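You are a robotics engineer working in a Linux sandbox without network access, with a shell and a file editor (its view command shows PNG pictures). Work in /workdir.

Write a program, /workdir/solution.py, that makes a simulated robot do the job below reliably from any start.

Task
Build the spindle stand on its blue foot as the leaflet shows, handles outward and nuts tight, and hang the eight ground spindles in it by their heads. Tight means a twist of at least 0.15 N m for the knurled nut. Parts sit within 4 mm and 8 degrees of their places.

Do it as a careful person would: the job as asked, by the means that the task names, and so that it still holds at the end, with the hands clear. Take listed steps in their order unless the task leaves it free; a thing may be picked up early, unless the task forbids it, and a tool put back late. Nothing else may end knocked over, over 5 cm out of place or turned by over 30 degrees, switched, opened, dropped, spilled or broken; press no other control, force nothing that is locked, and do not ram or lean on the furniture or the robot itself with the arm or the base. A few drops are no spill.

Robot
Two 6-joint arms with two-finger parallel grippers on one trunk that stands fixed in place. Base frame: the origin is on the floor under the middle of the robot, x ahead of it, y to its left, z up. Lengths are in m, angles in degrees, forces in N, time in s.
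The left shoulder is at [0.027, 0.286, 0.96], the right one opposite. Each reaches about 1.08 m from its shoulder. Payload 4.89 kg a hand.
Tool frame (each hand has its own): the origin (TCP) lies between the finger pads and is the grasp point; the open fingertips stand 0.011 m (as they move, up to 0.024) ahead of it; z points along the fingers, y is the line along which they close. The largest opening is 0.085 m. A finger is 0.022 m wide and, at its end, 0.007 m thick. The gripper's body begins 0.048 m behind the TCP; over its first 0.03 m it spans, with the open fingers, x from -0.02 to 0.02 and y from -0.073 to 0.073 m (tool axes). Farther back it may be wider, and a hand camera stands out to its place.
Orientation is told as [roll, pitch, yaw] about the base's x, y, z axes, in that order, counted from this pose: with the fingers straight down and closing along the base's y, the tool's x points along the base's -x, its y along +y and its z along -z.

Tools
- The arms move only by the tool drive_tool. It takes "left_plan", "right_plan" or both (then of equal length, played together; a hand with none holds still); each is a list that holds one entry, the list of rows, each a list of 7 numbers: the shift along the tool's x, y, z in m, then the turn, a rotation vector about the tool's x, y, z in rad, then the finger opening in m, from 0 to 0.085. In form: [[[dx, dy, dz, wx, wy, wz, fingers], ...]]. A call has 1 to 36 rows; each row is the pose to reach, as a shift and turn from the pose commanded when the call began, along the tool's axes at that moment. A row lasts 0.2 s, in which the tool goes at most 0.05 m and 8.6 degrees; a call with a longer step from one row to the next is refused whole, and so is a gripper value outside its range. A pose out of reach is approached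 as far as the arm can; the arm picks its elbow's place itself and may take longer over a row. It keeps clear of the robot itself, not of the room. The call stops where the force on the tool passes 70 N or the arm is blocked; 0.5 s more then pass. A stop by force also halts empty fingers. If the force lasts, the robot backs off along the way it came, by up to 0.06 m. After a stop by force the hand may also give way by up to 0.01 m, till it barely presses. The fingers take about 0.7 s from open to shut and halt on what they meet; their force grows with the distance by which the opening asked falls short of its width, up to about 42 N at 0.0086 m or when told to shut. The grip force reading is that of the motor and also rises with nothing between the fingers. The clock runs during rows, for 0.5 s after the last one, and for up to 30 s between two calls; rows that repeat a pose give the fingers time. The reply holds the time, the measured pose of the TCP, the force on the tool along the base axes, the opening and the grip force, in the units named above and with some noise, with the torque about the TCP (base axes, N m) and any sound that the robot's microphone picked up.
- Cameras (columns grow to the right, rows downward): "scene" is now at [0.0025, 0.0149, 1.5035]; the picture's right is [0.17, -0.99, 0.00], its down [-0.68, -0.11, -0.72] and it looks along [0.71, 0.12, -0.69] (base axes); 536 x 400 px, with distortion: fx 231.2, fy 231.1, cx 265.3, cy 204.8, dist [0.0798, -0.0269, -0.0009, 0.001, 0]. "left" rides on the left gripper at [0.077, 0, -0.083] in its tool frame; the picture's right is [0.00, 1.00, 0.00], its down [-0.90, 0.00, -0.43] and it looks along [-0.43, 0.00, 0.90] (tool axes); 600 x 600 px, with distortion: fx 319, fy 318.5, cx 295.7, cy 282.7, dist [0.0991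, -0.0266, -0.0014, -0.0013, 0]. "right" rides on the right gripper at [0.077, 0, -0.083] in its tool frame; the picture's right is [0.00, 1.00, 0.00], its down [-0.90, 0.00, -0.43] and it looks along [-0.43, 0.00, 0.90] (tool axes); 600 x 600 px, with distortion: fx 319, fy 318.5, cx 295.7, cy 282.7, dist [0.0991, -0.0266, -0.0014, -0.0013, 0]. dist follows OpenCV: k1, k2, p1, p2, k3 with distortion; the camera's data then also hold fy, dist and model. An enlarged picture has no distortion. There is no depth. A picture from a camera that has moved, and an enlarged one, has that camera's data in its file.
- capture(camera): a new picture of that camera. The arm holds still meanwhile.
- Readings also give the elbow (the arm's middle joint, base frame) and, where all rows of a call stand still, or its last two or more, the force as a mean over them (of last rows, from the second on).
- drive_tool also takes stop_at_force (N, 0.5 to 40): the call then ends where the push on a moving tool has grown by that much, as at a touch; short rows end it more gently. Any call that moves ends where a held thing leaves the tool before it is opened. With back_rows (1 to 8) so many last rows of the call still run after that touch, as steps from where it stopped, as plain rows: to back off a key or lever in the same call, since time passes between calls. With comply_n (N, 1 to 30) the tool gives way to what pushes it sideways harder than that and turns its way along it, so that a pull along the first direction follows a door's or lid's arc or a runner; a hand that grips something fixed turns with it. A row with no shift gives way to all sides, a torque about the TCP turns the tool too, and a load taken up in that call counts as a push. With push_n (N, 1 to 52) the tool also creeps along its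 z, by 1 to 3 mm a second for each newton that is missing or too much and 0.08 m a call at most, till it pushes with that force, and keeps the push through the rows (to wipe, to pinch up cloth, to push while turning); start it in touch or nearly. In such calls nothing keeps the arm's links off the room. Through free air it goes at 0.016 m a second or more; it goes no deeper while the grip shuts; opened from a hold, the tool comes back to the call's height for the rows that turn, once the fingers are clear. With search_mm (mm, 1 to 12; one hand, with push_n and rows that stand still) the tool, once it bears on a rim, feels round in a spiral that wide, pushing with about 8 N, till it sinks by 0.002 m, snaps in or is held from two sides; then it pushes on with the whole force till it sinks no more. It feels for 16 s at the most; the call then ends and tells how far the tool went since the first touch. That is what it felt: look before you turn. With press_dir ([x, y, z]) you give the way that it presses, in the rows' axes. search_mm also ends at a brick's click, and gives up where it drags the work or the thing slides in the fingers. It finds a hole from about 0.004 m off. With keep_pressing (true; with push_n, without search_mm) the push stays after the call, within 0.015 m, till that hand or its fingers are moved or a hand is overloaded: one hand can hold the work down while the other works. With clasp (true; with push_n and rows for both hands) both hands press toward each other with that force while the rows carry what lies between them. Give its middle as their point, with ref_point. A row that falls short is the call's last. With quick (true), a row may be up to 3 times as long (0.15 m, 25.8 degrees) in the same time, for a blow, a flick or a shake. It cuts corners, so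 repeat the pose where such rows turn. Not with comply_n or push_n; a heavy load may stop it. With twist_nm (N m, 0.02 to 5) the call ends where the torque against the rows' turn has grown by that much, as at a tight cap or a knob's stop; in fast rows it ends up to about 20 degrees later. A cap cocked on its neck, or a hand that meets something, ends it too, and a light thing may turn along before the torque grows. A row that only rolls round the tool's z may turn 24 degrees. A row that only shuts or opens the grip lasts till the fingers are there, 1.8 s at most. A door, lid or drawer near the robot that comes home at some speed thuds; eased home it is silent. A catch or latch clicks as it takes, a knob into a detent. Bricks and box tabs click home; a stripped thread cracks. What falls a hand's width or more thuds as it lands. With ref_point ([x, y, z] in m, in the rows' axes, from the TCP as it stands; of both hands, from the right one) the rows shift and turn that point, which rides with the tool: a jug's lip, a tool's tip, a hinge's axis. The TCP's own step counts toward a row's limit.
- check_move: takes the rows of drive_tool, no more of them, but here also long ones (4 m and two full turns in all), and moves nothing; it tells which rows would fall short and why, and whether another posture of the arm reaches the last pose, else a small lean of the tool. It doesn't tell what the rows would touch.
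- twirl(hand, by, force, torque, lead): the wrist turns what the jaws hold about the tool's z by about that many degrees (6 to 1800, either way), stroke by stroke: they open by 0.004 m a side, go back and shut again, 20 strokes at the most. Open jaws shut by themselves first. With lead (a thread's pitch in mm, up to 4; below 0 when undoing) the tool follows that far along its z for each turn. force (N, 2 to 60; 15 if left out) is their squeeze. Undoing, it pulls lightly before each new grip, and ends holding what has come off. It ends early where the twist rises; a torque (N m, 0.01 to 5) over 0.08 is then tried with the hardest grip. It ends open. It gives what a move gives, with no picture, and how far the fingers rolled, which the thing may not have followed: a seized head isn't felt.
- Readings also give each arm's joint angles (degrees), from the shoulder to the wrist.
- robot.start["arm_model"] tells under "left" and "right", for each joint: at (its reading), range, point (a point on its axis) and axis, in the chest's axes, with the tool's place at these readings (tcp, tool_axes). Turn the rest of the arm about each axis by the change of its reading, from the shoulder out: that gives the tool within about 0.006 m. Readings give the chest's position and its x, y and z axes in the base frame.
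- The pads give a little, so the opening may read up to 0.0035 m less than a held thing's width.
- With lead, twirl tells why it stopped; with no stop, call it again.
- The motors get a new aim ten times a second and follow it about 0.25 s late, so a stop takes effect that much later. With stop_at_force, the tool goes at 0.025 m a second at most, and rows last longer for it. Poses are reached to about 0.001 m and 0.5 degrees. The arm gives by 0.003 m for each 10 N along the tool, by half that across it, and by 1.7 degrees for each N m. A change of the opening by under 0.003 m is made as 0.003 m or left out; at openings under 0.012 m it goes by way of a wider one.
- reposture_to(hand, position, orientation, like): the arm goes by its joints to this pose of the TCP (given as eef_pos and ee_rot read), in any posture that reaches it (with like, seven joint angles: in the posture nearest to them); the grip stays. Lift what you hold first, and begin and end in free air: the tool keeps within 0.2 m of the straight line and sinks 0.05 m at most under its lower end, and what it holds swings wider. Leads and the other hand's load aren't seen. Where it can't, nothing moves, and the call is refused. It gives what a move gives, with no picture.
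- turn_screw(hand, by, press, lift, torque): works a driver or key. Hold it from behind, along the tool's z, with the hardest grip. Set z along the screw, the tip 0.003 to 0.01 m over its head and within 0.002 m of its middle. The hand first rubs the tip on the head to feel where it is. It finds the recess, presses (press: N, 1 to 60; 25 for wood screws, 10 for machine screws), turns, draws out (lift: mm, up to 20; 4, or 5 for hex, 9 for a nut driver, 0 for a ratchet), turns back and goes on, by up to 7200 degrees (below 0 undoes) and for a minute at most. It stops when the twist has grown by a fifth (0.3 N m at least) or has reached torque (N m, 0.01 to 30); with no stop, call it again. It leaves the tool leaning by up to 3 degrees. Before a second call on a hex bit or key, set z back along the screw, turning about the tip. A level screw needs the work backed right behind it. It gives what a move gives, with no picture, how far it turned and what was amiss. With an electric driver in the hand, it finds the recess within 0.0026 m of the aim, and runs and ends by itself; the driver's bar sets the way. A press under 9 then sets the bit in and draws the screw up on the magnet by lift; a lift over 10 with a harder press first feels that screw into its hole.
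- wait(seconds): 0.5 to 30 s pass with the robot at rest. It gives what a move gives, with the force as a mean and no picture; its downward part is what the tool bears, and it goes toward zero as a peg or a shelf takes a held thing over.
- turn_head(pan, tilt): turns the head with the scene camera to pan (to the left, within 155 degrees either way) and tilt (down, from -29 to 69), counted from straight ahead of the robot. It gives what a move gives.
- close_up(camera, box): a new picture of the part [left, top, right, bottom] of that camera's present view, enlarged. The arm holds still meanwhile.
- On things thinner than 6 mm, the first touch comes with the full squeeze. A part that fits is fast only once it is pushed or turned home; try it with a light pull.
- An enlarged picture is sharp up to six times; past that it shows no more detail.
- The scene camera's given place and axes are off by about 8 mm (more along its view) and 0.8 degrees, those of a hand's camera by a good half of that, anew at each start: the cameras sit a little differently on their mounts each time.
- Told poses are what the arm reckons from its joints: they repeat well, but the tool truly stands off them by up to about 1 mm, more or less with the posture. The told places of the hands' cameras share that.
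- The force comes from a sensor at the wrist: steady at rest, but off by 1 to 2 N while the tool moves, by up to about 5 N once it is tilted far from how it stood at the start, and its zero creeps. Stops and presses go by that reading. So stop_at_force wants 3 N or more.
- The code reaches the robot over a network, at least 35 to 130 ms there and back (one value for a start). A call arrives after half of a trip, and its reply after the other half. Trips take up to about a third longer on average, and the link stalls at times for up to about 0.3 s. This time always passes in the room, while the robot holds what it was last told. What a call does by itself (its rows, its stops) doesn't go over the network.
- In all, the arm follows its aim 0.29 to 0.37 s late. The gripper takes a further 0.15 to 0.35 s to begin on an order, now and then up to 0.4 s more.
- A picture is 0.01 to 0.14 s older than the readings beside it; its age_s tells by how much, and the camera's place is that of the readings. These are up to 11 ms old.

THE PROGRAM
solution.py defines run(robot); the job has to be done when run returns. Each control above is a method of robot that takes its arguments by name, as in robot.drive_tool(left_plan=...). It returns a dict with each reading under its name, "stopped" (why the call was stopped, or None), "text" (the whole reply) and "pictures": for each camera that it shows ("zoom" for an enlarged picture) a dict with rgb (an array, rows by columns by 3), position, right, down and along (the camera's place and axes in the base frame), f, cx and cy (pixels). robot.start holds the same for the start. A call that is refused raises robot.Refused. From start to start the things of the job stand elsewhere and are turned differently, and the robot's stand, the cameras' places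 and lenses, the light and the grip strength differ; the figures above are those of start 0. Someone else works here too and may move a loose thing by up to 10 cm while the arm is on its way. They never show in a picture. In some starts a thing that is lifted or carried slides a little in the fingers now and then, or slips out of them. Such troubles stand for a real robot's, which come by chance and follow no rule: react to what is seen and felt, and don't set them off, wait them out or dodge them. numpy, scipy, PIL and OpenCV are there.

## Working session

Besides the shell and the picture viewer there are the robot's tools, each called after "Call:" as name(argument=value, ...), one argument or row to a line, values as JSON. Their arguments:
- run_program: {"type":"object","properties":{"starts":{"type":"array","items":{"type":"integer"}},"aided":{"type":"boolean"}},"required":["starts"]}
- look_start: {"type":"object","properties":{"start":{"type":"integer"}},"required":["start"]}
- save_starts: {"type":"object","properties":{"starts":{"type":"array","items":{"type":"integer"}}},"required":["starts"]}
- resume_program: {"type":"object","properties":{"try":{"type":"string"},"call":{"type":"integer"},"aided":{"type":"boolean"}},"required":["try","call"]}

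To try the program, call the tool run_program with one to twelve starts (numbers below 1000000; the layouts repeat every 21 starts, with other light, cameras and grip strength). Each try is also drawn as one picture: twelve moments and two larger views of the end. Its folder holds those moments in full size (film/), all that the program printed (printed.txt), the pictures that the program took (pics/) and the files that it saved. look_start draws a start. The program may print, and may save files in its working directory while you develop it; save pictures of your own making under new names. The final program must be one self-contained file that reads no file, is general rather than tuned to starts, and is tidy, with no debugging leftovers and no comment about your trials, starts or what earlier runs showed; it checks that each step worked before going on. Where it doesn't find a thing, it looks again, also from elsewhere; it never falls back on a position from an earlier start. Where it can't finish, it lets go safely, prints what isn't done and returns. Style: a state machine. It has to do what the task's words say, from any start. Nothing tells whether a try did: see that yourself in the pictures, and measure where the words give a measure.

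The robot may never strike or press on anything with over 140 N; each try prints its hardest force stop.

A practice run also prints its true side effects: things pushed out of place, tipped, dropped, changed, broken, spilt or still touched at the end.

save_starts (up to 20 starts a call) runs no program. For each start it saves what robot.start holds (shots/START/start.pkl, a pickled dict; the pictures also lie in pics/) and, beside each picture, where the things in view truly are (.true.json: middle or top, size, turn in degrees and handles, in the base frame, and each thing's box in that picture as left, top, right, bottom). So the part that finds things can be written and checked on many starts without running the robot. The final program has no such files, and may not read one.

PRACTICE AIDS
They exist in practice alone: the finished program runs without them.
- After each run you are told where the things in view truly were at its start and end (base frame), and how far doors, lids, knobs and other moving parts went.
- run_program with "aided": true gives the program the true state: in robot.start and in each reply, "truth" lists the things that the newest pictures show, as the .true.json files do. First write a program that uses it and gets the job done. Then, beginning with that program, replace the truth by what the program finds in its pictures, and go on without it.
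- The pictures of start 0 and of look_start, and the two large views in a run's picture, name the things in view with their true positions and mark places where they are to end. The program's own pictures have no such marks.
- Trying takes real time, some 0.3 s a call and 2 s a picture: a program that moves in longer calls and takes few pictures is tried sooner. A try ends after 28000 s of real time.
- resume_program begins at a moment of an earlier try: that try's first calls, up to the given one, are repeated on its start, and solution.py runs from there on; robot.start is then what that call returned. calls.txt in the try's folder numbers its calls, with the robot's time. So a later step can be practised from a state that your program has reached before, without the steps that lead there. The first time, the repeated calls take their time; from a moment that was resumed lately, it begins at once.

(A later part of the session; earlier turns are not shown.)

```bash
cd /workdir && sed -n 2060,2620p final.py
```

```text
        view = eye.look()
        plate = scan([view], plate_shape, arm.pose @ held, 0.012, 4, 0.005)
        plate, share = follow([view], plate_shape, plate, 0, 0, leeway(0.002, 0.002, 0.003, 2, 2, 2))
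        held = arm.pose.inverse() @ plate
        miss = max(norm(level(plate(corner) - over(corner))) for corner in CORNERS)
        if miss > allowed or plate.tilt > 700 * allowed:
            arm.settle(over @ held.inverse(), held.p, within=0.0004, askew=0.3)
            continue
        arm.shift(-0.041 * Z, step=0.005, stop_at_force=8)
        if (arm.pose @ held).p[2] < stand.p[2] + STUD_TIP - 0.008:
            break
        arm.move(over @ held.inverse(), step=0.01)
    else:
        raise Setback("the plate would not go over the studs")
    arm.grip(0.03)
    arm.shift(-0.05 * arm.pose.R[:, 2])
    place = stand @ Pose(PLATE_TOP * Z)
    plate, share = follow([eye.look()], plate_shape, place, 0, 0, leeway(0.002, 0.002, 0.003, 2, 2, 2))
    if share < 0.45 or norm(plate.p - place.p) > 0.004 or plate.tilt > 2:
        raise Setback("the plate does not lie on the legs")


# ---------------------------------------------------------------- step 4: the handles

HANDLE_CORNERS = np.vstack([box_corners(0.009, 0.062, -BAR_HEIGHT, 0.0),
                            [(x, side * y, -0.005) for x, y in ((0.0375, 0.022), (0.034, 0.0305)) for side in (-1, 1)]])


def handle_in(bench, view, near, half):
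    """The rough pose of a loose handle that a picture shows on the bench or on the plate, or None."""
    for end in bench.handles_on:
        view.hide(handle_place(bench.stand, end)(1.1 * HANDLE_CORNERS + 0.004 * np.sign(HANDLE_CORNERS + 0.005 * Z)))
    fits = [find_flat([view], is_green, HANDLE_BOXES, at_height(near, height + 0.007), half, 0.002, np.arange(0, 360, 6), 0.008)
            for height in (bench.top + BOARD_HEIGHT, bench.stand.p[2] + PLATE_TOP)]
    pose, score = max(fits, key=lambda fit: fit[1])
    return pose.shifted(0.003 * Z) if score > 0.35 else None


def handle_guesses(views, flat):
    """Rough poses of a handle: by its outline, and at some tilts from the place where it would lie flat."""
    yield fit_patches(views, [patch_of(view, is_green, near=flat.p) for view in views], HANDLE_CORNERS)
    for roll, pitch in ((0, 0), (12, 0), (-12, 0), (0, 15), (0, -15)):
        yield scan(views[::-1], handle_shape, displaced(flat, leeway(roll=roll, pitch=pitch)), 0.006, 4, 0.009)


def find_handle(bench):
    """Find a handle that is not in its place, and measure it from several sides."""
    arm = bench.left
    for place in ([-0.33, 0.0, 0], [0.0, 0.0, 0], [-0.5, 0.0, 0]):
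        target = at_height(bench.stand(place), bench.top)
        for wide in bench.views(arm, target, 0.38):
            flat, views = handle_in(bench, wide, target, 0.33), []
            for view in bench.views(arm, flat.p, 0.27, ((25, -40, 1), (0, 0, 1), (25, 40, 1))) if flat else []:
                views.append(view)
                flat = handle_in(bench, view, flat.p, 0.17) or flat
                guesses = handle_guesses(views, flat) if len(views) > 1 else []
                handle, share = best_fit(views, handle_shape, guesses, leeway(0.003, 0.003, 0.003, 6, 8, 3))
                if share > (0.7 if len(views) == 2 else 0.55):
                    return handle
    raise Setback("no handle was found")


def handle_place(stand, end):
    """The pose of the handle at one end (1 or -1) of the stand, its loop outward."""
    return stand @ Pose([0.095 * end, 0, HANDLE_TOP], about(Z, 90 - 90 * end))


def handle_grasp(bench, handle):
    """The plainest grasp on a handle's bar that has room and suits a free end of the stand.

    Returns the grasp, the opening for it, the handle's pose in the hand once the jaws
    have turned it square with them, and that end.
    """
    arm, ends = bench.left, [end for end in HANDLE_ENDS if end not in bench.handles_on]
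    ways = sorted(product((90, -90), range(-45, 46, 15), (0, 0.02, -0.02, 0.035, -0.035), range(-14, 15, 7)),
                  key=lambda way: abs(way[1]) / 20 + abs(way[2]) / 0.02 + abs(way[3]) / 6)
    for margin, (head, lean, aside, twist) in product((0.01, 0.001), ways):
        axes = tool_axes(head, lean)
        corner = fingertip_lead(BAR_WIDTH) * axes[:, 2] - 0.011 * abs(axes[2, 0]) * Z
        hold = Pose(aside * Y + (0.0015 - BAR_HEIGHT) * Z - corner, axes)
        grasp = handle @ hold.turned(np.radians(twist) * Z, aside * Y)
        opening = BAR_WIDTH + 0.011 + 0.022 * np.sin(np.radians(abs(twist)))
        way_in = [grasp.shifted(-back * grasp.R[:, 2]) for back in (0.004, 0.03, 0.06, 0.09)]
        if (arm.failed_at(grasp) or room(way_in, opening, bench.tall_things()).min() < margin
                or room(way_in, opening, bench.all_things(arm)).min() < 0.0003 or not bench.allows(arm, *way_in[::3])):
            continue
        for end in ends:
            places = [(handle_place(bench.stand, end) @ hold).turned(np.radians(slack) * Z) for slack in (-3, 3)]
            if bench.allows(arm, *places, places[0].shifted(0.06 * Z)):
                return grasp, opening, hold.inverse(), end
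    raise Setback("there is no way to take hold of the handle")


def fetch_handle(bench):
    """Take a handle by its bar; returns its pose in the hand and the end of the stand that it is for."""
    arm, handle = bench.left, find_handle(bench)
    grasp, opening, held, end = handle_grasp(bench, handle)
    bench.go(arm, grasp.shifted(-0.03 * grasp.R[:, 2]), opening)
    seen, share = follow([arm.look()], handle_shape, handle, 0, 0, leeway(0.001, 0.001, yaw=1))
    if share < 0.4:
        raise Setback("the handle is no longer where it was")
    take(arm, seen @ handle.inverse() @ grasp, 0.03, BAR_WIDTH, slack=0.005)
    arm.load = held(np.array(list(product((0.0, 0.033), np.linspace(-0.058, 0.058, 5), (-0.005,)))))
    lift(arm, 0.03 * unit(Z - arm.pose.R[:, 2]), "handle")
    return held, end


def handle_in_hand(view, handle):
    """Measure the handle in the fingers, in which it may have slid down or tipped."""
    guesses = [displaced(handle, leeway(z=z, roll=roll)) for roll, z in product((0, 6, -6), (0, -0.003, -0.006, -0.009, 0.003))]
    fits = [follow([view], handle_shape, guess, 0.007, 1, leeway(0.002, 0.002, 0.002, 3, 1, 1)) for guess in guesses]
    seen, share = max(fits, key=lambda fit: fit[1] - 0.005 * turn_between(fit[0], handle))
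    return seen


def seat_handle(bench, held, end):
    """Lower the handle in the hand over the two studs at one end of the stand."""
    arm = bench.left
    above = STUD_TIP - PLATE_TOP + 0.005

    def hand_over():
        return handle_place(bench.stand, end).shifted(above * Z) @ held.inverse()

    bench.go(arm, hand_over())
    for _ in range(6):
        check_hold(arm, BAR_WIDTH, "handle")
        view = arm.look()
        bench.follow_plate(view)
        held = arm.pose.inverse() @ handle_in_hand(view, arm.pose @ held)
        arm.settle(hand_over(), held.p, within=0.0004)
        arm.shift(-(above + 0.003) * Z, step=0.005, stop_at_force=6)
        height = ((arm.pose @ held).p - handle_place(bench.stand, end).p)[2]
        if height < 0.012:
            break
        arm.move(hand_over(), step=0.01)
    else:
        raise Setback("the handle would not go over the studs")
    arm.grip(0.03)
    arm.shift(0.05 * Z)
    place = handle_place(bench.stand, end)
    handle, share = follow([arm.look()], handle_shape, place, 0, 0, leeway(0.001, 0.001, 0.002, 2, 2, 1))
    if share < 0.4 or norm(handle.p - place.p) > 0.003:
        raise Setback("the handle does not lie on the plate")


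# ---------------------------------------------------------------- step 5: the nuts

# A nut's frame lies in the middle of its knurl, z pointing away from the collar.
KNURL_RADIUS, KNURL_HALF, COLLAR_RADIUS, COLLAR_END = 0.011, 0.0055, 0.0078, 0.0105
NUT_RIMS = np.array([(KNURL_HALF, 0.0103), (KNURL_HALF - 0.0006, KNURL_RADIUS), (0.0006 - KNURL_HALF, KNURL_RADIUS),
                     (0.0005 - COLLAR_END, COLLAR_RADIUS), (-COLLAR_END, 0.0073)])
NUT_WIDTH, NUT_PLAY = 2 * KNURL_RADIUS, 0.008
NUT_OPENING = NUT_WIDTH + NUT_PLAY
NUT_UNDER_TOOL = fingertip_lead(NUT_WIDTH) - KNURL_HALF + 0.0005
SNUG, TIGHT, FIRM = 0.1, 0.17, 0.26
STEEP = -0.7

# Ways to grip a nut: how far the fingertips go past its middle, and how far they stand aside from it.
FULL_GRIPS = list(product((0.001, 0.0035, 0.006), (0, -0.004, 0.004)))
SLIGHT_GRIPS = list(product((-0.003, 0.0, 0.003), (0, -0.004, 0.004, -0.008, 0.008)))


def nut_shape(eye):
    """The rims of a nut that show from the eye, and the sides of its knurl."""
    def arc(z, radius, count, least):
        rim = circle(z * Z, radius, count)
        return rim[rim.across @ unit(level(eye)) > least]

    parts = [rod_outline(eye, KNURL_RADIUS, -KNURL_HALF, KNURL_HALF, 3)]
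    steep = abs(unit(eye)[2])
    if steep < 0.2:
        parts += [arc(KNURL_HALF, 0.0106, 32, 0), arc(-KNURL_HALF, 0.0106, 32, 0), arc(-COLLAR_END, 0.0075, 24, 0.3)]
    elif eye[2] > 0:
        parts += [arc(KNURL_HALF, 0.0106, 32, -2), arc(KNURL_HALF, 0.0037, 24, -2), arc(-0.005, KNURL_RADIUS, 32, 0.2)]
    else:
        parts += [arc(-COLLAR_END, 0.0075, 24, -2), arc(-COLLAR_END, 0.0037, 24, -2),
                  arc(-KNURL_HALF, 0.0106, 32, -0.6), arc(0.005, KNURL_RADIUS, 32, 0.2)]
    return joined(parts)


def nut_reach(axes, normals):
    """How far a nut stands out from its middle along each normal, for each direction of its axis."""
    along = (axes @ normals.T)[..., None]
    return (along * NUT_RIMS[:, 0] + np.sqrt(np.maximum(1 - along ** 2, 0)) * NUT_RIMS[:, 1]).max(-1)


def brass_outline(view, near, radius):
    """The planes through the camera that touch the brass thing near a place, or None."""
    scale, middle = view.pixels_per_metre(near), view.project(near)
    rows, columns = np.indices(view.clear.shape)
    away = np.hypot(columns - middle[0], rows - middle[1])
    mask = is_brass(view.smooth(0.0002 * scale)) & (away < radius * scale) & (view.clear > 0)
    size = max(int(0.0012 * scale), 2)
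    mask = cv2.morphologyEx(mask.astype(np.uint8), cv2.MORPH_OPEN, np.ones((size | 1,) * 2, np.uint8))
    labels = cv2.connectedComponents(mask)[1]
    counts = np.bincount(labels[(away < 0.012 * scale) & (labels > 0)], minlength=1)
    return touching_planes(view, labels == counts.argmax()) if counts.max() > (0.008 * scale) ** 2 else None


def nut_guesses(views, near):
    """Some unlike poses of a nut whose outline fits the brass in the pictures, the best first."""
    axes = all_directions(2000)
    for radius in (0.024, 0.016):
        outlines = [planes for planes in (brass_outline(view, near, radius) for view in views) if planes is not None]
        if len(outlines) < 2:
            return []
        planes = np.vstack(outlines)
        middles, misfits = fit_between(planes, nut_reach(axes, planes[:, :3]), 0.0004)
        near = middles[misfits.argmin()]
    guesses = []
    for _ in range(6):
        best = misfits.argmin()
        guesses.append((Pose(middles[best], rotation(swing(Z, axes[best]))), misfits[best]))
        misfits[axes @ axes[best] > 0.88] = np.inf
    return guesses


def face_marks(view, nut):
    """The share of the nut's face that is not plain in a picture, as it should be."""
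    eye = nut.inverse()(view.pose.p)
    if abs(unit(eye)[2]) < 0.35:
        return 0.0
    z, radii = (KNURL_HALF, np.arange(0.0048, 0.0097, 0.0004)) if eye[2] > 0 else (-COLLAR_END, (0.0048, 0.0055, 0.0062))
    pixels = view.project(nut(np.array([circle(z * Z, radius, 24).points for radius in radii])))
    brightness = np.log(sample(view.smooth(1), pixels).mean(-1) + 8)
    return float((np.ptp(brightness, axis=0) > 0.2).mean())


def fit_nut(views, near):
    """The pose of the nut near a place, and how well the pictures bear it out."""
    best = (None, 0.0)
    for guess, misfit in nut_guesses(views, near):
        nut = refine(views, nut_shape, guess, leeway(0.001, 0.001, 0.001, 6, 6), (0.0012, 0.0007))
        marks = np.mean([face_marks(view, nut) for view in views])
        score = agreement(views, nut_shape, nut, 0.0004) - 500 * misfit - 0.3 * marks
        if score > best[1]:
            best = (nut, score)
    return best


def for_nuts(bench, view):
    """The picture, with the plate's yellow made grey and the nuts on their studs left out."""
    red, blue, _ = tints(view.smooth(1))
    plate = view.covered(bench.stand(box_corners(0.12, 0.076, PLATE_TOP - 0.012, PLATE_TOP + 0.005))) & (red - blue < 1.08)
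    view.image[plate] = view.image[plate].mean(-1, keepdims=True)
    for corner in bench.nuts_on:
        view.hide(nut_seat(bench.stand, corner)(box_corners(0.015, 0.015, -0.013, 0.012)))
    return view


def brass_spots(bench, view, centre, half):
    """The places on the bench or on the plate at which a picture shows a nut-sized patch of brass."""
    plan = Plan(at_height(centre, bench.top + 0.018), half, 0.002)
    brass = (plan.votes([for_nuts(bench, view)], is_brass) > 0).astype(np.float32)
    filled, spots = cv2.GaussianBlur(brass, (0, 0), 3), []
    off_table = np.abs(plan.points[..., 0] - bench.rack.p[0] - 0.02) > 0.2
    filled[off_table | (cv2.dilate(cv2.blur(brass, (25, 25)), np.ones((15, 15))) > 0.6)] = 0
    while filled.max() > 0.4 and len(spots) < 8:
        low = plan.points.reshape(-1, 3)[filled.argmax()]
        high = view.at_height(view.project(low), bench.stand.p[2] + HANDLE_TOP)
        spots.append(high if (np.abs(bench.stand.inverse()(high))[:2] < [0.11, 0.064]).all() else low)
        filled[np.linalg.norm(plan.points - low, axis=-1) < 0.019] = 0
    return spots


def survey_nuts(bench):
    """Look for the loose nuts: on and round the rack and the stand, then farther off."""
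    missing = len(CORNERS) - len(bench.nuts_on)
    bench.loose_nuts = []
    searches = ((bench.right, bench.rack([-0.06, 0, 0]), FROM_THE_FRONT),
                (bench.left, bench.stand([0, -0.03, 0]), FROM_THE_FRONT + FROM_LOW_DOWN),
                (bench.right, bench.rack([0.08, -0.05, 0]), FROM_ALL_ROUND),
                (bench.left, bench.stand([-0.05, 0.08, 0]), FROM_ALL_ROUND))
    for count, (arm, target, sides) in enumerate(searches):
        for view in bench.views(bench.call_up(arm), target, 0.33, sides):
            if arm is bench.right:
                bench.follow_rack(view)
            for spot in brass_spots(bench, view, target, 0.3):
                if all(norm(level(spot - nut.p)) > 0.018 for nut in bench.loose_nuts + bench.false_nuts):
                    bench.loose_nuts.append(Pose(spot))
            if len(bench.loose_nuts) >= missing:
                return
        if bench.loose_nuts and count > 0:
            return
    bench.false_nuts = []
    raise Setback("no nut was found")


def measure_nut(bench, arm, near):
    """The pose of the nut near a place, from enlarged pictures taken from several sides; or None."""
    views, nut, score = [], None, 0.0
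    for lean, turn in ((30, 45), (0, 0), (30, -45), (15, 90), (15, -90), (45, 0), (45, 25), (45, -25)):
        if bench.vantage(arm, near, 0.17, lean, turn) is None:
            continue
        bench.visit(bench.call_up(arm), near, 0.17, lean=lean, turn=turn)
        views.append(for_nuts(bench, arm.look_at([near], 50)))
        nut, score = fit_nut(views, near)
        if len(views) > 2 and (score > 0.5 or all(brass_outline(view, near, 0.024) is None for view in views)):
            break
    return nut.shifted((bench.top - arm.top) * Z) if score > 0.35 else None


def standing_flat(bench, nut):
    """The nut's pose made true if it stands upright on a level place, else None."""
    height = nut.p[2] - COLLAR_END - bench.top
    support = min((0.0, TRAY_FLOOR, BOARD_HEIGHT, BOARD_HEIGHT + BLOCK_HEIGHT, FOOT_HEIGHT + PLATE_TOP),
                  key=lambda level: abs(level - height))
    if nut.tilt < 8 and abs(support - height) < 0.003:
        return Pose(at_height(nut.p, bench.top + support + COLLAR_END))
    return None


def screwing_grasp(bench, nut):
    """The left hand's grasp from straight above on an upright nut, or None if there is no room or reach."""
    arm, place = bench.left, nut.p + NUT_UNDER_TOOL * Z
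    turns = np.arange(-90, 91, 15)
    grasps = [Pose(place, tool_axes(arm.bearing(place) + turn)) for turn in turns]
    gaps = room(grasps, NUT_OPENING, among_nuts(bench, arm)) * [not arm.failed_at(grasp) for grasp in grasps]
    best = (np.minimum(gaps, 0.005) - 1e-5 * np.abs(turns)).argmax()
    return grasps[best] if gaps[best] > 0.002 and bench.allows(arm, grasps[best], grasps[best].shifted(0.06 * Z)) else None


def nut_grasps(bench, arm, nut, grips):
    """The grasps on a nut for which there is room, each as a pose, the width gripped and a cost."""
    axis = nut.R[:, 2]
    first = unit(np.cross(axis, Z)) if 5 < nut.tilt < 175 else unit(np.cross(axis, X))
    ways = [(about(axis, spin) @ first, nut.p, NUT_WIDTH) for spin in range(0, 360, 15)]
    ways += [(side * axis, nut([0, 0, (KNURL_HALF - COLLAR_END) / 2]), KNURL_HALF + COLLAR_END) for side in (-1, 1)]
    grasps, things = [], among_nuts(bench, arm)
    for across, middle, width in ways:
        poses, costs = [], []
        for lean, (bite, aside) in product(range(-60, 61, 10), grips):
            ahead = about(across, lean) @ unit(across[2] * across - Z)
            if abs(across[2]) < 0.6 and ahead[2] < -0.45:
                insecure = bite < 0.002 and width == NUT_WIDTH and abs(ahead @ axis) < 0.7
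                axes = np.column_stack([np.cross(across, ahead), across, ahead])
                poses.append(Pose(middle + axes @ [aside, 0, bite - fingertip_lead(width)], axes))
                costs.append((1 + ahead[2]) + 20 * (ahead[2] > STEEP) + 10 * insecure + 40 * (0.006 - bite) + 20 * abs(aside))
        if poses:
            gaps = room(poses, width + NUT_PLAY, things)
            grasps += [(pose, width, cost + cramp(gap)) for pose, cost, gap in zip(poses, costs, gaps)
                       if gap > 0.0008 and not arm.failed_at(pose)]
    return grasps


def landing_cost(before, after):
    """How bad it is to let a nut go at a tilt, given the tilt at which it lay; None where it may fall any way."""
    if after < 26:
        return (after / 22) ** 2
    if 80 < after < 108:
        return (3 if before > 115 else 8) + ((after - 92) / 14) ** 2
    return 12 if after > 160 else None


def set_down_pose(bench, arm, held, width, lean):
    """Where the hand, at a lean, can set its nut down on the rack for the left hand to take; or None."""
    axis = tool_axes(0, lean, 180) @ held.R[:, 2]
    low = nut_reach(axis[None], -Z[None])[0, 0]
    rack, things = Pose(at_height(bench.rack.p, arm.top + BOARD_HEIGHT), bench.rack.R), among_nuts(bench, arm)
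    spots = [rack([x, y, 0]) for y in (0.06, 0.112, 0.0, -0.06) for x in (-0.046, -0.078)]
    if axis[2] > 0.8:
        spots += [rack([0, y, BLOCK_HEIGHT]) for y in (0.06, 0.0, -0.06)]
    choices = []
    for spot in spots:
        upright = Pose(at_height(spot, spot[2] - arm.top + bench.top + COLLAR_END))
        if any(norm(level(spot - nut.p)) < 0.036 for nut in bench.loose_nuts):
            continue
        if axis[2] > 0.8 and screwing_grasp(bench, upright) is None:
            continue
        axes = [tool_axes(rack.yaw + head, lean, 180) for head in range(0, 360, 15)]
        poses = [Pose(spot + (low + 0.001) * Z - R @ held.p, R) for R in axes]
        gaps = room(poses, width + NUT_PLAY, things)
        choices += [(cramp(gap) + 0.01 * len(choices) / 24, pose) for gap, pose in zip(gaps, poses) if gap > 0.001]
    for _, pose in sorted(choices, key=lambda choice: choice[0]):
        if bench.allows(arm, pose, pose.shifted(0.05 * Z)):
            return pose
    return None


def can_fetch(bench, arm, grasp, opening):
    """Whether the arm can close in on a grasp along the fingers, and rise from it."""
    way = [grasp.shifted(-0.015 * grasp.R[:, 2]), grasp.shifted(-0.03 * grasp.R[:, 2]), grasp.shifted(0.05 * Z)]
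    return room(way, opening, bench.tall_things()).min() > 0.002 and bench.allows(arm, grasp, *way[1:])


def plan_turning(bench, arm, nut, grips):
    """The grasp, the width gripped and the setting down that bring a nut nearest to standing upright; or None."""
    plans, leans = [], {lean: tool_axes(0, lean, 180)[2] for lean in range(-40, 81, 5)}
    for grasp, width, cost in nut_grasps(bench, arm, nut, grips):
        held = grasp.inverse() @ nut
        for lean, upward in leans.items():
            landing = landing_cost(nut.tilt, angle_between(upward, held.R[:, 2]))
            if landing is not None:
                plans.append((cost + landing + (lean / 70) ** 2, grasp, width, held, lean))
    reached, placed = {}, {}
    for cost, grasp, width, held, lean in sorted(plans, key=lambda plan: plan[0]):
        if id(grasp) not in reached:
            reached[id(grasp)] = can_fetch(bench, arm, grasp, width + NUT_PLAY)
        kind = (lean, *np.round(np.r_[held.p * 1000, held.R[:, 2] * 10]))
        if reached[id(grasp)] and kind not in placed and len(placed) < 150:
            placed[kind] = set_down_pose(bench, arm, held, width, lean)
            if placed[kind] is not None:
                return grasp, width, placed[kind]
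    return None


def turn_nut(bench, lying):
    """Take a nut and set it down nearer to upright, within the left hand's reach; returns where."""
    for grips, arm in product((FULL_GRIPS, SLIGHT_GRIPS), bench.arms_for(lying.p)):
        nut = lying.shifted((arm.top - bench.top) * Z)
        plan = plan_turning(bench, arm, nut, grips)
        if plan is not None:
            break
    else:
        raise Setback("there is no way to take hold of the nut")
    grasp, width, place = plan
    opening = width + NUT_PLAY
    bench.go(bench.call_up(arm), grasp.shifted(-0.03 * grasp.R[:, 2]), opening)
    seen = sight(arm.look_at([nut.p], 50), nut_shape, nut, unit(nut.p - arm.pose(CAMERA)), "nut")
    take(arm, grasp.shifted(seen.p - nut.p), 0.03, width, slack=0.003)
    held = arm.pose.inverse() @ seen
    lift(arm, 0.04 * (Z if grasp.R[2, 2] < STEEP else -grasp.R[:, 2]), "nut")
    bench.go(arm, place.shifted(0.03 * Z))
    check_hold(arm, width, "nut")
    arm.settle(place.shifted(0.005 * Z), held.p, within=0.001)
    arm.shift(-0.009 * Z, step=0.002, stop_at_force=4)
    spot = (arm.pose @ held).p
    arm.grip(opening + 0.002)
    arm.shift(0.035 * unit(Z - arm.pose.R[:, 2]), step=0.01)
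    return spot


def fetch_nut(bench, nut):
    """Take an upright nut from above with the left hand; returns its pose in the hand."""
    arm, grasp = bench.left, screwing_grasp(bench, nut)
    bench.go(arm, grasp.shifted(0.03 * Z), NUT_OPENING)
    seen = sight(arm.look_at([nut.p], 50), nut_shape, nut, Z, "nut")
    take(arm, grasp.shifted(seen.p - nut.p), 0.03, NUT_WIDTH)
    held = arm.pose.inverse() @ Pose(seen.p, arm.pose.R @ FINGERS_DOWN)
    lift(arm, 0.03 * Z, "nut")
    return held


def nut_seat(stand, corner):
    """The pose of a nut that is screwed home."""
    return stand @ Pose(CORNERS[corner] + (HANDLE_TOP + COLLAR_END) * Z)


def nut_on_stud(view, seat):
    """How high over its seat a picture shows a nut on the stud, or None."""
    fits = [follow([view], nut_shape, seat.shifted(height * Z), 0, 0, leeway(0.0005, 0.0005, 0.002))
            for height in np.arange(0, 0.0121, 0.003)]
    nut, share = max(fits, key=lambda fit: fit[1])
    face = sample(view.smooth(1), view.project(nut(circle(KNURL_HALF * Z, 0.0075, 24).points)))
    return nut.p[2] - seat.p[2] if share > 0.55 and is_brass(face).mean() > 0.6 else None


def set_nut(bench, held, corner):
    """Bring the nut in the hand in over the plate's middle line, lower it onto a stud, and keep hold of it."""
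    arm = bench.left

    def seat():
        return nut_seat(bench.stand, corner).p

    def hand_over(height):
        return Pose(seat() + height * Z, about(Z, arm.bearing(seat()))) @ held.inverse()

    def threaded():
        return ((arm.pose @ held).p - seat())[2] < stud - 0.005

    stud = STUD_TIP - HANDLE_TOP
    inside = np.clip(bench.stand.inverse()(arm.pose.p)[0], -0.06, 0.06) * X
    bench.go(arm, hand_over(stud + 0.022).shifted(bench.stand.R @ (inside - CORNERS[corner])))
    arm.move(hand_over(stud + 0.015), LOADED_SHIFT)
    for _ in range(4):
        check_hold(arm, NUT_WIDTH, "nut")
        bench.follow_plate(arm.look())
        nut = arm.pose @ held
        nut = refine([arm.look_at([nut.p], 50)], nut_shape, nut, leeway(0.001, 0.0005))
        held = arm.pose.inverse() @ nut
        arm.settle(hand_over(stud + 0.002), held.p, within=0.0003)
        arm.shift(-(stud + 0.002) * Z, step=0.003, stop_at_force=5)
        if not threaded():
            arm.feel(5, 0.002)
        if threaded():
            return
        arm.move(hand_over(stud + 0.015), step=0.01)
    raise Setback("the nut would not go over the stud")


def regrip_nut(bench, corner):
    """Take hold of a nut that is on its stud already; returns how high over its seat it is."""
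    arm, seat = bench.left, nut_seat(bench.stand, corner)
    grasp = Pose(seat.p + NUT_UNDER_TOOL * Z, tool_axes(arm.bearing(seat.p)))
    bench.go(arm, grasp.shifted(0.04 * Z), NUT_OPENING)
    bench.follow_plate(arm.look())
    moved = nut_seat(bench.stand, corner)
    height = nut_on_stud(arm.look_at([moved.p], 50), moved)
    if height is None:
        raise Setback("there is no nut on the stud")
    take(arm, grasp.shifted(moved.p - seat.p + height * Z), 0.025, NUT_WIDTH)
    return height


def run_down(arm):
    """Twirl the nut in the hand down its stud until the twist rises, and rise from it."""
    for _ in range(3):
        stopped = arm.link.call("twirl", hand=arm.side, by=1800, force=25, torque=SNUG, lead=1)["stopped"]
        if stopped:
            break
    arm.opening = arm.width
    arm.shift(0.04 * Z)


def pull_tight(arm):
    """Twist the nut in the hand in slow strokes, firmly unless the fingers slip; returns whether it is tight."""
    start = arm.pose
    stroke = [start @ Pose(np.zeros(3), about(Z, 1.5 * (row + 1))) for row in range(MOST_ROWS)]
    for torque in (FIRM, FIRM, TIGHT, TIGHT, TIGHT):
        stopped = arm.play(stroke, twist_nm=torque)
        if stopped and "torque grew" in stopped:
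            return True
        arm.grip(NUT_OPENING)
        arm.move(start)
        arm.grip(0)
    return False


def tighten_nut(bench, corner):
    """Screw a nut down its stud until it is tight."""
    arm = bench.left
    if not holds(arm, NUT_WIDTH):
        regrip_nut(bench, corner)
    for _ in range(3):
        run_down(arm)
        if regrip_nut(bench, corner) < 0.0025 and pull_tight(arm):
            arm.grip(NUT_OPENING)
            arm.shift(0.04 * Z)
            return
    raise Setback("the nut is not tight")


# ---------------------------------------------------------------- step 6: the spindles


def head_face(eye):
    """The end face of a spindle's head, with its dark centre hole."""
    return joined([circle(SPINDLE_LENGTH * Z, 0.0045, 24), circle(SPINDLE_LENGTH * Z, 0.0015, 16, 1)])


def tip_shape(eye):
    """A spindle's lower end, seen steeply from above."""
    rim = circle(0.0012 * Z, 0.004, 40)
    return joined([rim[rim.across @ unit(level(eye)) > 0.1], rod_outline(eye, 0.004, 0.002, 0.03, 6)])


def find_spindles(bench):
    """Take stock of the spindles in their slots; one that has been put back must lie the right way round."""
    def score(steel, bed):
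        slides = np.outer(np.arange(-0.008, 0.009, 0.002), Z)
        return silhouette([steel], SPINDLE.marks, bed(slides), bed(slides + Z)).max()
```

```bash
cd /workdir && sed -n 2620,3181p final.py
```

```text
        return silhouette([steel], SPINDLE.marks, bed(slides), bed(slides + Z)).max()

    for view in bench.views(bench.right, bench.rack([0.07, 0, 0.02]), 0.3):
        if bench.follow_rack(view):
            steel, beds = steel_map(view, []), [bench.rack @ slot for slot in SPINDLE_SLOTS]
            bench.racked_spindles = [k for k, bed in enumerate(beds) if score(steel, bed) > 0.4 and (
                k in bench.racked_spindles or score(steel, bed) > score(steel, SPINDLE.reversed(bed)) + 0.02)]
            return
    raise Setback("the rack is no longer where it was")


def fetch_lying_spindle(bench, spindle):
    """Take a loose spindle as it will be offered to the left hand; returns its pose in the right hand, or None."""
    ways = list(product((0.07, 0.05, 0.03), range(90, 131, 10), (0.0, 0.003, 0.008), [0]))
    for grasp, hold, width in rod_grasps(bench, bench.right, SPINDLE, spindle, ways):
        return take_rod(bench, bench.right, SPINDLE, grasp, hold, width)
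    return None


def fetch_spindle(bench):
    """Take the spindle nearest to the stand by its shank; returns its pose in the right hand."""
    arm, opening = bench.right, 0.019
    spindle = bench.rack @ SPINDLE_SLOTS[bench.racked_spindles.pop()]
    for lean in range(10, 46, 5):
        axes = tool_axes(heading(spindle.R[:, 2]), lean)
        grasp = Pose(spindle(0.063 * Z) + (0.008 - fingertip_lead(SHANK_WIDTH)) * axes[:, 2], axes)
        if bench.allows(arm, grasp, grasp.shifted(0.12 * Z)):
            break
    else:
        raise Setback("the spindle is out of reach")
    bench.go(arm, grasp.shifted(-0.035 * grasp.R[:, 2]), opening)
    seen = sight(arm.look(), spindle_shape, spindle, Z, "spindle", 0.009)
    take(arm, grasp.shifted(seen.p - spindle.p), 0.035, SHANK_WIDTH)
    held = arm.pose.inverse() @ seen
    arm.load = held(rod_points(SPINDLE_LENGTH))
    lift(arm, 0.04 * Z, "spindle")
    return held


def head_grasp(spindle, across):
    """The grasp on a spindle's head from beyond its end, with the camera on the side of `across`."""
    ahead = -spindle.R[:, 2]
    side = unit(across - (across @ ahead) * ahead)
    return Pose(spindle((SHANK + 0.008 + fingertip_lead(HEAD_WIDTH)) * Z),
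                np.column_stack([side, np.cross(ahead, side), ahead]))


def offered_spindle(giver, taker, spindle):
    """Measure the spindle that one hand offers to the other; it may have swung or slid in the fingers."""
    seen, share = find_head(taker.look_at([spindle(0.126 * Z)], 60), spindle, 0.008)
    if share < 0.7:
        opening = taker.opening
        taker.grip(0.07)
        view, pads = taker.look_at([spindle(0.126 * Z)], 120), giver.pose(0.016 * Z)
        swung = [spindle.turned(np.radians(angle) * giver.pose.R[:, 1], pads) for angle in range(-32, 33, 8)]
        seen, share = max((find_head(view, pose, 0.007, 0.012) for pose in swung), key=lambda fit: fit[1])
        taker.grip(opening)
    if share < 0.62:
        raise Setback("the spindle's head is not where it should be")
    return seen


def pass_spindle(bench, held):
    """Hand the spindle's head from the right hand to the left; returns its pose in the left hand."""
    giver, taker = bench.right, bench.left
    lean = 90 - angle_between(held.R[:, 2], Z)
    for x, tilt, head, y in product((0.04, 0.005, -0.03), (45, 55, 65), (75, 90, 60), (0.04, 0.08, 0.0)):
        offer = Pose(bench.rack([x, y, 0.17]), tool_axes(head, lean + 90 - tilt))
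        grasp = head_grasp(offer @ held, offer.R[:, 1])
        before, waiting = (grasp.shifted(-back * grasp.R[:, 2]) for back in (0.035, 0.065))
        if (bench.allows(giver, offer) and bench.allows(taker, grasp, before, waiting)
                and room([grasp, offer], 0.03, bench.all_things(taker)).min() > 0.015):
            break
    else:
        raise Setback("the hands cannot meet")
    bench.go(giver, offer)
    check_hold(giver, SHANK_WIDTH, "spindle")
    bench.go(taker, waiting, 0.026)
    taker.move(before)
    seen = offered_spindle(giver, taker, giver.pose @ held)
    take(taker, head_grasp(seen, giver.pose.R[:, 1]), 0.035, HEAD_WIDTH)
    held = taker.pose.inverse() @ seen
    taker.load = held(rod_points(SPINDLE_LENGTH))
    giver.grip(0.03)
    giver.shift(-0.06 * giver.pose.R[:, 2])
    return held


def find_head(view, spindle, reach, depth=0.0):
    """A spindle's pose, shifted to where a picture shows its head's face; and how well it does."""
    spindle = scan([view], head_face, spindle, reach, 0, depth, 0.0005)
    spindle = refine([view], head_face, spindle, leeway(0.001, 0.001, 0.002), (0.0008, 0.0005, 0.0003))
    return spindle, agreement([view], head_face, spindle, 0.0002)


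def hangs(view, mouth):
    """Whether a picture shows a spindle's head resting on the mouth of a hole."""
    place = Pose(mouth - SHANK * Z)
    seen, share = find_head(view, place, 0.002)
    return share > 0.6 and norm(seen.p - place.p) < 0.0035


def hanging_spindle(view, guess):
    """Measure the spindle that hangs from the hand, by its head's face and by its tip."""
    head, share = find_head(view, guess, 0.008)
    if share < 0.5:
        raise Setback("the spindle does not sit in the fingers as it should")
    tip = scan([view], tip_shape, head, 0.004, step=0.0005)
    tip = refine([view], tip_shape, tip, leeway(0.001, 0.001), (0.0008, 0.0005))
    lean = swing(head.R[:, 2], head(SPINDLE_LENGTH * Z) - tip.p)
    return Pose(tip.p, rotation(lean) @ head.R)


def hang_spindle(bench, held, hole):
    """Lower the spindle in the left hand through a hole until its head rests on the plate."""
    arm = bench.left

    def mouth():
        return bench.stand(HOLES[hole] + PLATE_TOP * Z)

    def hand_over(height):
        axes = tool_axes(bench.stand.yaw + 90)
        axes = rotation(swing(axes @ held.R[:, 2], Z)) @ axes
        return Pose(mouth() + height * Z - axes @ held.p, axes)

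    def depth():
        return (mouth() - (arm.pose @ held).p)[2]

    bench.go(arm, hand_over(0.048))
    for _ in range(4):
        check_hold(arm, HEAD_WIDTH, "spindle")
        spindle = arm.pose @ held
        view = arm.look_at([spindle.p, spindle(SPINDLE_LENGTH * Z), mouth()], 30)
        seen = scan([view], hole_shape, Pose(mouth()), 0.006, step=0.0007)
        seen, share = follow([view], hole_shape, seen, 0, 0, leeway(0.001, 0.001))
        if share < 0.6:
            raise Setback("the stand is no longer where it was")
        bench.stand = bench.stand.shifted(seen.p - mouth())
        held = arm.pose.inverse() @ hanging_spindle(view, spindle)
        arm.settle(hand_over(0.004), held.p, within=0.0003)
        arm.shift(-0.013 * Z, step=0.003, stop_at_force=4)
        if depth() < 0.005:
            arm.feel(5, 0.003)
        if depth() > 0.004:
            break
        arm.move(hand_over(0.048), step=0.02)
    else:
        raise Setback("the spindle would not enter its hole")
    arm.shift(-(SHANK + 0.003 - depth()) * Z, step=0.005, stop_at_force=6)
    arm.grip(0.021)
    arm.shift(0.05 * Z)
    if not hangs(arm.look_at([mouth() + 0.014 * Z], 50), mouth()):
        raise Setback("the spindle does not hang by its head")


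# ---------------------------------------------------------------- looking over the stand


def stand_by_plate(bench, view):
    """The stand's pose if a picture shows the plate lying on its legs, else None."""
    middle, shape = bench.stand(PLATE_TOP * Z), plate_with(bench.handles_on, bench.spindles_in)
    plate, score = find_flat([view], is_yellow, [(0.0, 0.0, 0.085, 0.064)], middle, 0.2, 0.004,
                             bench.stand.yaw + np.arange(-90, 90, 3), 0.012)
    plate, share = follow([view], shape, plate, 0.027, 3, leeway(0.002, 0.002, yaw=1))
    return plate @ Pose(-PLATE_TOP * Z) if score > 0.5 and share > 0.42 else None


def locate_stand(bench, arm):
    """Find the stand again, wherever it has got to, and see whether the plate lies on it."""
    for view in bench.views(arm, bench.stand(0.06 * Z), 0.33, FROM_THE_FRONT + FROM_ALL_ROUND):
        stand = stand_by_plate(bench, view) if len(bench.legs_in) == len(CORNERS) else None
        if stand is not None:
            bench.stand, bench.plate_on = stand, True
            return
        foot = None if bench.plate_on else bench.foot_in(view, bench.stand.p, 0.3)
        if foot is not None:
            bench.stand = Pose(at_height(foot.p, bench.stand.p[2]), about(Z, foot.yaw))
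            return
    raise Setback("the stand was not found")


def sits(views, shape, place):
    """Whether the pictures show a part in its place."""
    pose, share = follow(views, shape, place, 0, 0, leeway(0.0005, 0.0005, 0.002))
    return share > 0.55 and norm(pose.p - place.p) < 0.0035


def review_legs(bench, arm):
    """Take stock of the legs that stand in their sockets."""
    views = [bench.view(arm, bench.stand(0.06 * Z), 0.3, lean=lean, turn=turn) for lean, turn in ((20, -25), (35, 25))]
    bench.legs_in = [k for k in range(len(CORNERS)) if sits(views, leg_shape, bench.stand @ leg_place(k))]


def parts_at_end(bench, view, end):
    """The parts that a picture shows in their places at one end of the plate."""
    plate = bench.stand @ Pose(PLATE_TOP * Z)
    plate = follow([view], plate_with(bench.handles_on, bench.spindles_in), plate, 0.005, 0, leeway(0.002, 0.002))[0]
    stand = plate @ Pose(-PLATE_TOP * Z)
    marks = handle_place(stand, end)([[x, y, z] for x, z in ((-0.005, 0), (0.005, 0), (0.0335, -0.003))
                                      for y in np.linspace(-0.02, 0.02, 7)])
    green = is_green(sample(view.image, view.project(marks))).mean()
    found = {("handle", end)} if green > (0.5 if end in bench.handles_on else 0.85) else set()
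    found |= {("nut", k) for k, corner in enumerate(CORNERS)
              if corner[0] * end > 0 and nut_on_stud(view, nut_seat(stand, k)) is not None}
    return found | {("spindle", k) for k, hole in enumerate(HOLES)
                    if hole[0] * end > 0 and hangs(view, stand(hole + PLATE_TOP * Z))}


def review_top(bench, arm):
    """Take stock of the parts on the plate; one that seems to be missing is looked for from other sides."""
    expected = {*product(["handle"], bench.handles_on), *product(["nut"], bench.nuts_on),
                *product(["spindle"], bench.spindles_in)}
    found = set()
    for lean, turn in ((0, 0), (20, 35), (20, -35)):
        for end in HANDLE_ENDS:
            bench.visit(arm, bench.stand([0.06 * end, 0, PLATE_TOP]), 0.22, lean=lean, turn=turn)
            view = arm.look_at(bench.stand([[x * end, y, HANDLE_TOP] for x in (0, 0.135) for y in (-0.065, 0.065)]))
            found |= parts_at_end(bench, view, end)
        if expected <= found:
            break
    bench.handles_on, bench.nuts_on, bench.spindles_in = (sorted(k for name, k in found if name == kind)
                                                          for kind in ("handle", "nut", "spindle"))
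    bench.nuts_tight = [k for k in bench.nuts_on if k in bench.nuts_tight]


def review_stand(bench, arm):
    """Take stock of the parts that are in their places."""
    locate_stand(bench, arm)
    if bench.plate_on:
        review_top(bench, arm)
    elif len(bench.legs_in) < len(CORNERS):
        review_legs(bench, arm)


# ---------------------------------------------------------------- the state machine

MOST_SETBACKS, MOST_TURNINGS = 7, 4


class State(Enum):
    SURVEY = auto()
    PLACE_FOOT = auto()
    CALIBRATE_RIGHT = auto()
    FETCH_LEG = auto()
    PICK_UP_LEG = auto()
    SEAT_LEG = auto()
    FETCH_PLATE = auto()
    SEAT_PLATE = auto()
    FETCH_HANDLE = auto()
    SEAT_HANDLE = auto()
    FIND_NUTS = auto()
    MEASURE_NUT = auto()
    TURN_NUT = auto()
    FETCH_NUT = auto()
    SET_NUT = auto()
    TIGHTEN_NUT = auto()
    FETCH_SPINDLE = auto()
    PICK_UP_SPINDLE = auto()
    PASS_SPINDLE = auto()
    HANG_SPINDLE = auto()
    RECOVER = auto()
    INSPECT = auto()
    GIVE_UP = auto()
    FINISH = auto()
    END = auto()


# The states that begin with a part in a hand: which hand, and how wide the part is there.
CARRYING = {State.SEAT_LEG: ("left", LEG_SIDE), State.SEAT_PLATE: ("left", PLATE_THICKNESS),
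            State.SEAT_HANDLE: ("left", BAR_WIDTH), State.SET_NUT: ("left", NUT_WIDTH),
            State.PASS_SPINDLE: ("right", SHANK_WIDTH), State.HANG_SPINDLE: ("left", HEAD_WIDTH)}


class Job:
    """Each state is a method that does one step, checks it, and returns the next state."""

    def __init__(self, bench):
        self.bench = bench
        self.state = State.SURVEY
        self.failures, self.turnings = [], 0
        self.least_lacking = np.inf
        self.foot_placed = self.right_calibrated = self.legs_found = False
        self.held = self.end = self.nut = None

    def run(self):
        while self.state is not State.END:
            try:
                self.state = getattr(self, self.state.name.lower())()
            except Exception as setback:
                print(f"{self.state.name}: {setback}")
                self.state = self.after_setback()

    def after_setback(self):
        if self.state in (State.GIVE_UP, State.FINISH):
            return State.END
        self.failures.append(self.failures[-1] if self.state is State.RECOVER else self.state)
        self.turnings = 0
        return State.RECOVER if len(self.failures) <= MOST_SETBACKS else State.GIVE_UP

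    def left_to_do(self):
        """The steps in the leaflet's order, each with its first state and how many parts it still lacks."""
        bench = self.bench
        return [(State.PLACE_FOOT, "foot", int(not self.foot_placed)),
                (State.FETCH_LEG, "leg", len(CORNERS) - len(bench.legs_in)),
                (State.FETCH_PLATE, "plate", int(not bench.plate_on)),
                (State.FETCH_HANDLE, "handle", len(HANDLE_ENDS) - len(bench.handles_on)),
                (State.TIGHTEN_NUT, "tightening", len(bench.nuts_on) - len(bench.nuts_tight)),
                (State.FIND_NUTS, "nut", len(CORNERS) - len(bench.nuts_on)),
                (State.FETCH_SPINDLE, "spindle", len(HOLES) - len(bench.spindles_in))]

    def next_step(self):
        steps = [(state, count) for state, _, count in self.left_to_do() if count]
        lacking = sum(count for _, count in steps)
        if lacking < self.least_lacking:
            self.least_lacking, self.failures, self.turnings = lacking, [], 0
            self.bench.left.failed_grasps, self.bench.right.failed_grasps = [], []
        if self.foot_placed and not self.right_calibrated:
            return State.CALIBRATE_RIGHT
        return steps[0][0] if steps else State.INSPECT

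    def count_turning(self, name):
        self.turnings += 1
        if self.turnings > MOST_TURNINGS:
            raise Setback(f"the {name} would not come to lie as it should")

    # -- getting ready

    def survey(self):
        bench = self.bench
        bench.call_up(bench.left)
        bench.find_foot()
        bench.call_up(bench.right)
        bench.find_rack()
        bench.standing_legs = [bench.rack @ slot for slot in LEG_SLOTS]
        bench.stand = bench.calibrate(bench.call_up(bench.left))
        return self.next_step()

    def place_foot(self):
        bench = self.bench
        bench.call_up(bench.left)
        measure_foot(bench)
        pivot, goal = place_for_foot(bench, [bench.view(bench.left, bench.stand(-FOOT_HEIGHT * Z) - 0.03 * X, 0.45)])
        for _ in range(4):
            if norm(bench.stand.p - goal.p) < 0.012 and abs(wrap(bench.stand.yaw - goal.yaw)) < 6:
                self.foot_placed = True
                return self.next_step()
            slide_foot(bench, pivot, goal)
            measure_foot(bench)
        raise Setback("the foot would not go to its place")

    def calibrate_right(self):
        self.bench.calibrate(self.bench.call_up(self.bench.right))
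        self.right_calibrated = True
        return self.next_step()

    # -- the leaflet's steps

    def fetch_leg(self):
        bench = self.bench
        bench.call_up(bench.left)
        if not self.legs_found:
            find_legs(bench)
            self.legs_found = True
            if len(bench.standing_legs) + len(bench.legs_in) < len(CORNERS):
                return State.PICK_UP_LEG
        if not bench.standing_legs:
            raise Setback("no leg was found")
        self.held = fetch_leg(bench)
        return State.SEAT_LEG

    def pick_up_leg(self):
        """Take a leg that lies about; where it lies badly, lay it down elsewhere first."""
        leg = find_rod(self.bench, LEG)
        if leg is None:
            return State.FETCH_LEG
        self.held = fetch_lying_leg(self.bench, leg)
        if self.held is not None:
            return State.SEAT_LEG
        self.count_turning("leg")
        move_rod(self.bench, LEG, leg)
        return State.PICK_UP_LEG

    def seat_leg(self):
        corner = first_missing(range(len(CORNERS)), self.bench.legs_in)
        seat_leg(self.bench, self.held, corner)
        self.bench.legs_in.append(corner)
        return self.next_step()

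    def fetch_plate(self):
        """Take the plate; where it lies too low for that, lay it back on its rails first."""
        self.bench.call_up(self.bench.left)
        plate = find_plate(self.bench)
        self.held = fetch_plate(self.bench, plate)
        if self.held is not None:
            return State.SEAT_PLATE
        self.count_turning("plate")
        move_plate(self.bench, plate)
        return State.FETCH_PLATE

    def seat_plate(self):
        seat_plate(self.bench, self.held)
        self.bench.plate_on = True
        return self.next_step()

    def fetch_handle(self):
        self.bench.call_up(self.bench.left)
        self.held, self.end = fetch_handle(self.bench)
        return State.SEAT_HANDLE

    def seat_handle(self):
        seat_handle(self.bench, self.held, self.end)
        self.bench.handles_on.append(self.end)
        return self.next_step()

    def find_nuts(self):
        survey_nuts(self.bench)
        self.bench.loose_nuts.sort(key=lambda nut: nut.p[1])
        return State.MEASURE_NUT

    def measure_nut(self):
        """Measure the next nut, and turn it first unless it can be taken as it stands; other brass is passed over."""
        bench = self.bench
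        if not bench.loose_nuts:
            raise Setback("no nut could be made out")
        near = bench.loose_nuts.pop().p
        self.nut = next(filter(None, (measure_nut(bench, arm, near) for arm in bench.arms_for(near))), None)
        if self.nut is None:
            bench.false_nuts.append(Pose(near))
            return State.MEASURE_NUT
        upright = standing_flat(bench, self.nut)
        if upright is None or screwing_grasp(bench, upright) is None:
            return State.TURN_NUT
        self.nut = upright
        return State.FETCH_NUT

    def turn_nut(self):
        self.count_turning("nut")
        self.bench.loose_nuts.append(Pose(turn_nut(self.bench, self.nut)))
        return State.MEASURE_NUT

    def fetch_nut(self):
        self.bench.call_up(self.bench.left)
        self.held = fetch_nut(self.bench, self.nut)
        return State.SET_NUT

    def set_nut(self):
        corner = first_missing(range(len(CORNERS)), self.bench.nuts_on)
        set_nut(self.bench, self.held, corner)
        self.bench.nuts_on.append(corner)
        return State.TIGHTEN_NUT

    def tighten_nut(self):
        corner = first_missing(self.bench.nuts_on[::-1], self.bench.nuts_tight)
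        tighten_nut(self.bench, corner)
        self.bench.nuts_tight.append(corner)
        return self.next_step()

    def fetch_spindle(self):
        bench = self.bench
        bench.go(bench.left, Pose(bench.stand([-0.02, -0.05, 0.3]), tool_axes()))
        find_spindles(bench)
        astray = len(bench.racked_spindles) + len(bench.spindles_in) < len(HOLES)
        # After setbacks, a spindle that lies about and the next one in the rack are tried by turns.
        if not bench.racked_spindles or astray and len(self.failures) % 2:
            return State.PICK_UP_SPINDLE
        self.held = fetch_spindle(bench)
        return State.PASS_SPINDLE

    def pick_up_spindle(self):
        """Take a spindle that lies about; where it lies badly, lay it into the rack first."""
        spindle = find_rod(self.bench, SPINDLE)
        if spindle is None:
            raise Setback("a spindle was not found")
        self.held = fetch_lying_spindle(self.bench, spindle)
        if self.held is not None:
            return State.PASS_SPINDLE
        self.count_turning("spindle")
        move_rod(self.bench, SPINDLE, spindle)
        return State.FETCH_SPINDLE

    def pass_spindle(self):
        self.held = pass_spindle(self.bench, self.held)
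        return State.HANG_SPINDLE

    def hang_spindle(self):
        hole = first_missing(range(len(HOLES)), self.bench.spindles_in)
        hang_spindle(self.bench, self.held, hole)
        self.bench.spindles_in.append(hole)
        return self.next_step()

    # -- checks, setbacks and the end

    def inspect(self):
        """Look the finished stand over."""
        review_stand(self.bench, self.bench.call_up(self.bench.left))
        if self.next_step() is not State.INSPECT:
            raise Setback("a part is not in its place")
        return State.FINISH

    def empty_hand(self, arm):
        """Lay down what a hand carries: a leg or a spindle where it can be taken again, else where it came from."""
        bench, failed = self.bench, self.failures[-1]
        if arm.opening or arm.width < 0.003 or failed in (State.PLACE_FOOT, State.TIGHTEN_NUT):
            return
        if norm(arm.pose.p - arm.last_grasp.p) > 0.01:
            bench.clear(arm, keep_hold=True)
            rod = {State.SEAT_LEG: LEG, State.HANG_SPINDLE: SPINDLE}.get(failed)
            try:
                set_down(bench, arm, resting_pose(bench, arm, rod, self.held) if rod else arm.last_grasp)
            except Setback:
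                bench.put_down(arm)

    def free_hands(self, carrier=None):
        """Raise both hands out of the work, an open one first and out of the way; only the carrier keeps its part."""
        first, second = sorted((self.bench.left, self.bench.right), key=lambda arm: arm.opening == 0)
        for arm in (first, second):
            if arm is not carrier:
                self.empty_hand(arm)
            self.bench.clear(arm, keep_hold=arm is carrier)
            if arm is first and second.opening == 0 and norm(first.pose.p - second.pose.p) < 0.35:
                self.bench.park(first)

    def recover(self):
        """Get the hands clear, look at the stand again, and go on from what is found."""
        bench, failed, self.legs_found = self.bench, self.failures[-1], False
        side, width = CARRYING.get(failed, (None, 0.0))
        carrier = getattr(bench, side) if side and holds(getattr(bench, side), width) else None
        if self.failures.count(failed) % 2 == 0:
            carrier = None
        self.free_hands(carrier)
        if failed is State.SURVEY:
            return State.SURVEY
        if not self.right_calibrated:
            bench.call_up(bench.left)
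            measure_foot(bench)
            return State.PLACE_FOOT
        if carrier is None:
            bench.call_up(bench.right)
            bench.find_rack()
            review_stand(bench, bench.call_up(bench.left))
            return self.next_step()
        if carrier is bench.left:
            bench.stand_aside(carrier)
            locate_stand(bench, bench.right)
            bench.park(bench.right)
        return failed

    def give_up(self):
        print("Not done:", ", ".join(f"{count} x {name}" for _, name, count in self.left_to_do() if count) or "the last check")
        self.free_hands()
        return State.FINISH

    def finish(self):
        for arm in (self.bench.left, self.bench.right):
            self.bench.clear(arm)
            self.bench.park(arm)
        return State.END


def run(robot):
    Job(Bench(robot)).run()
```

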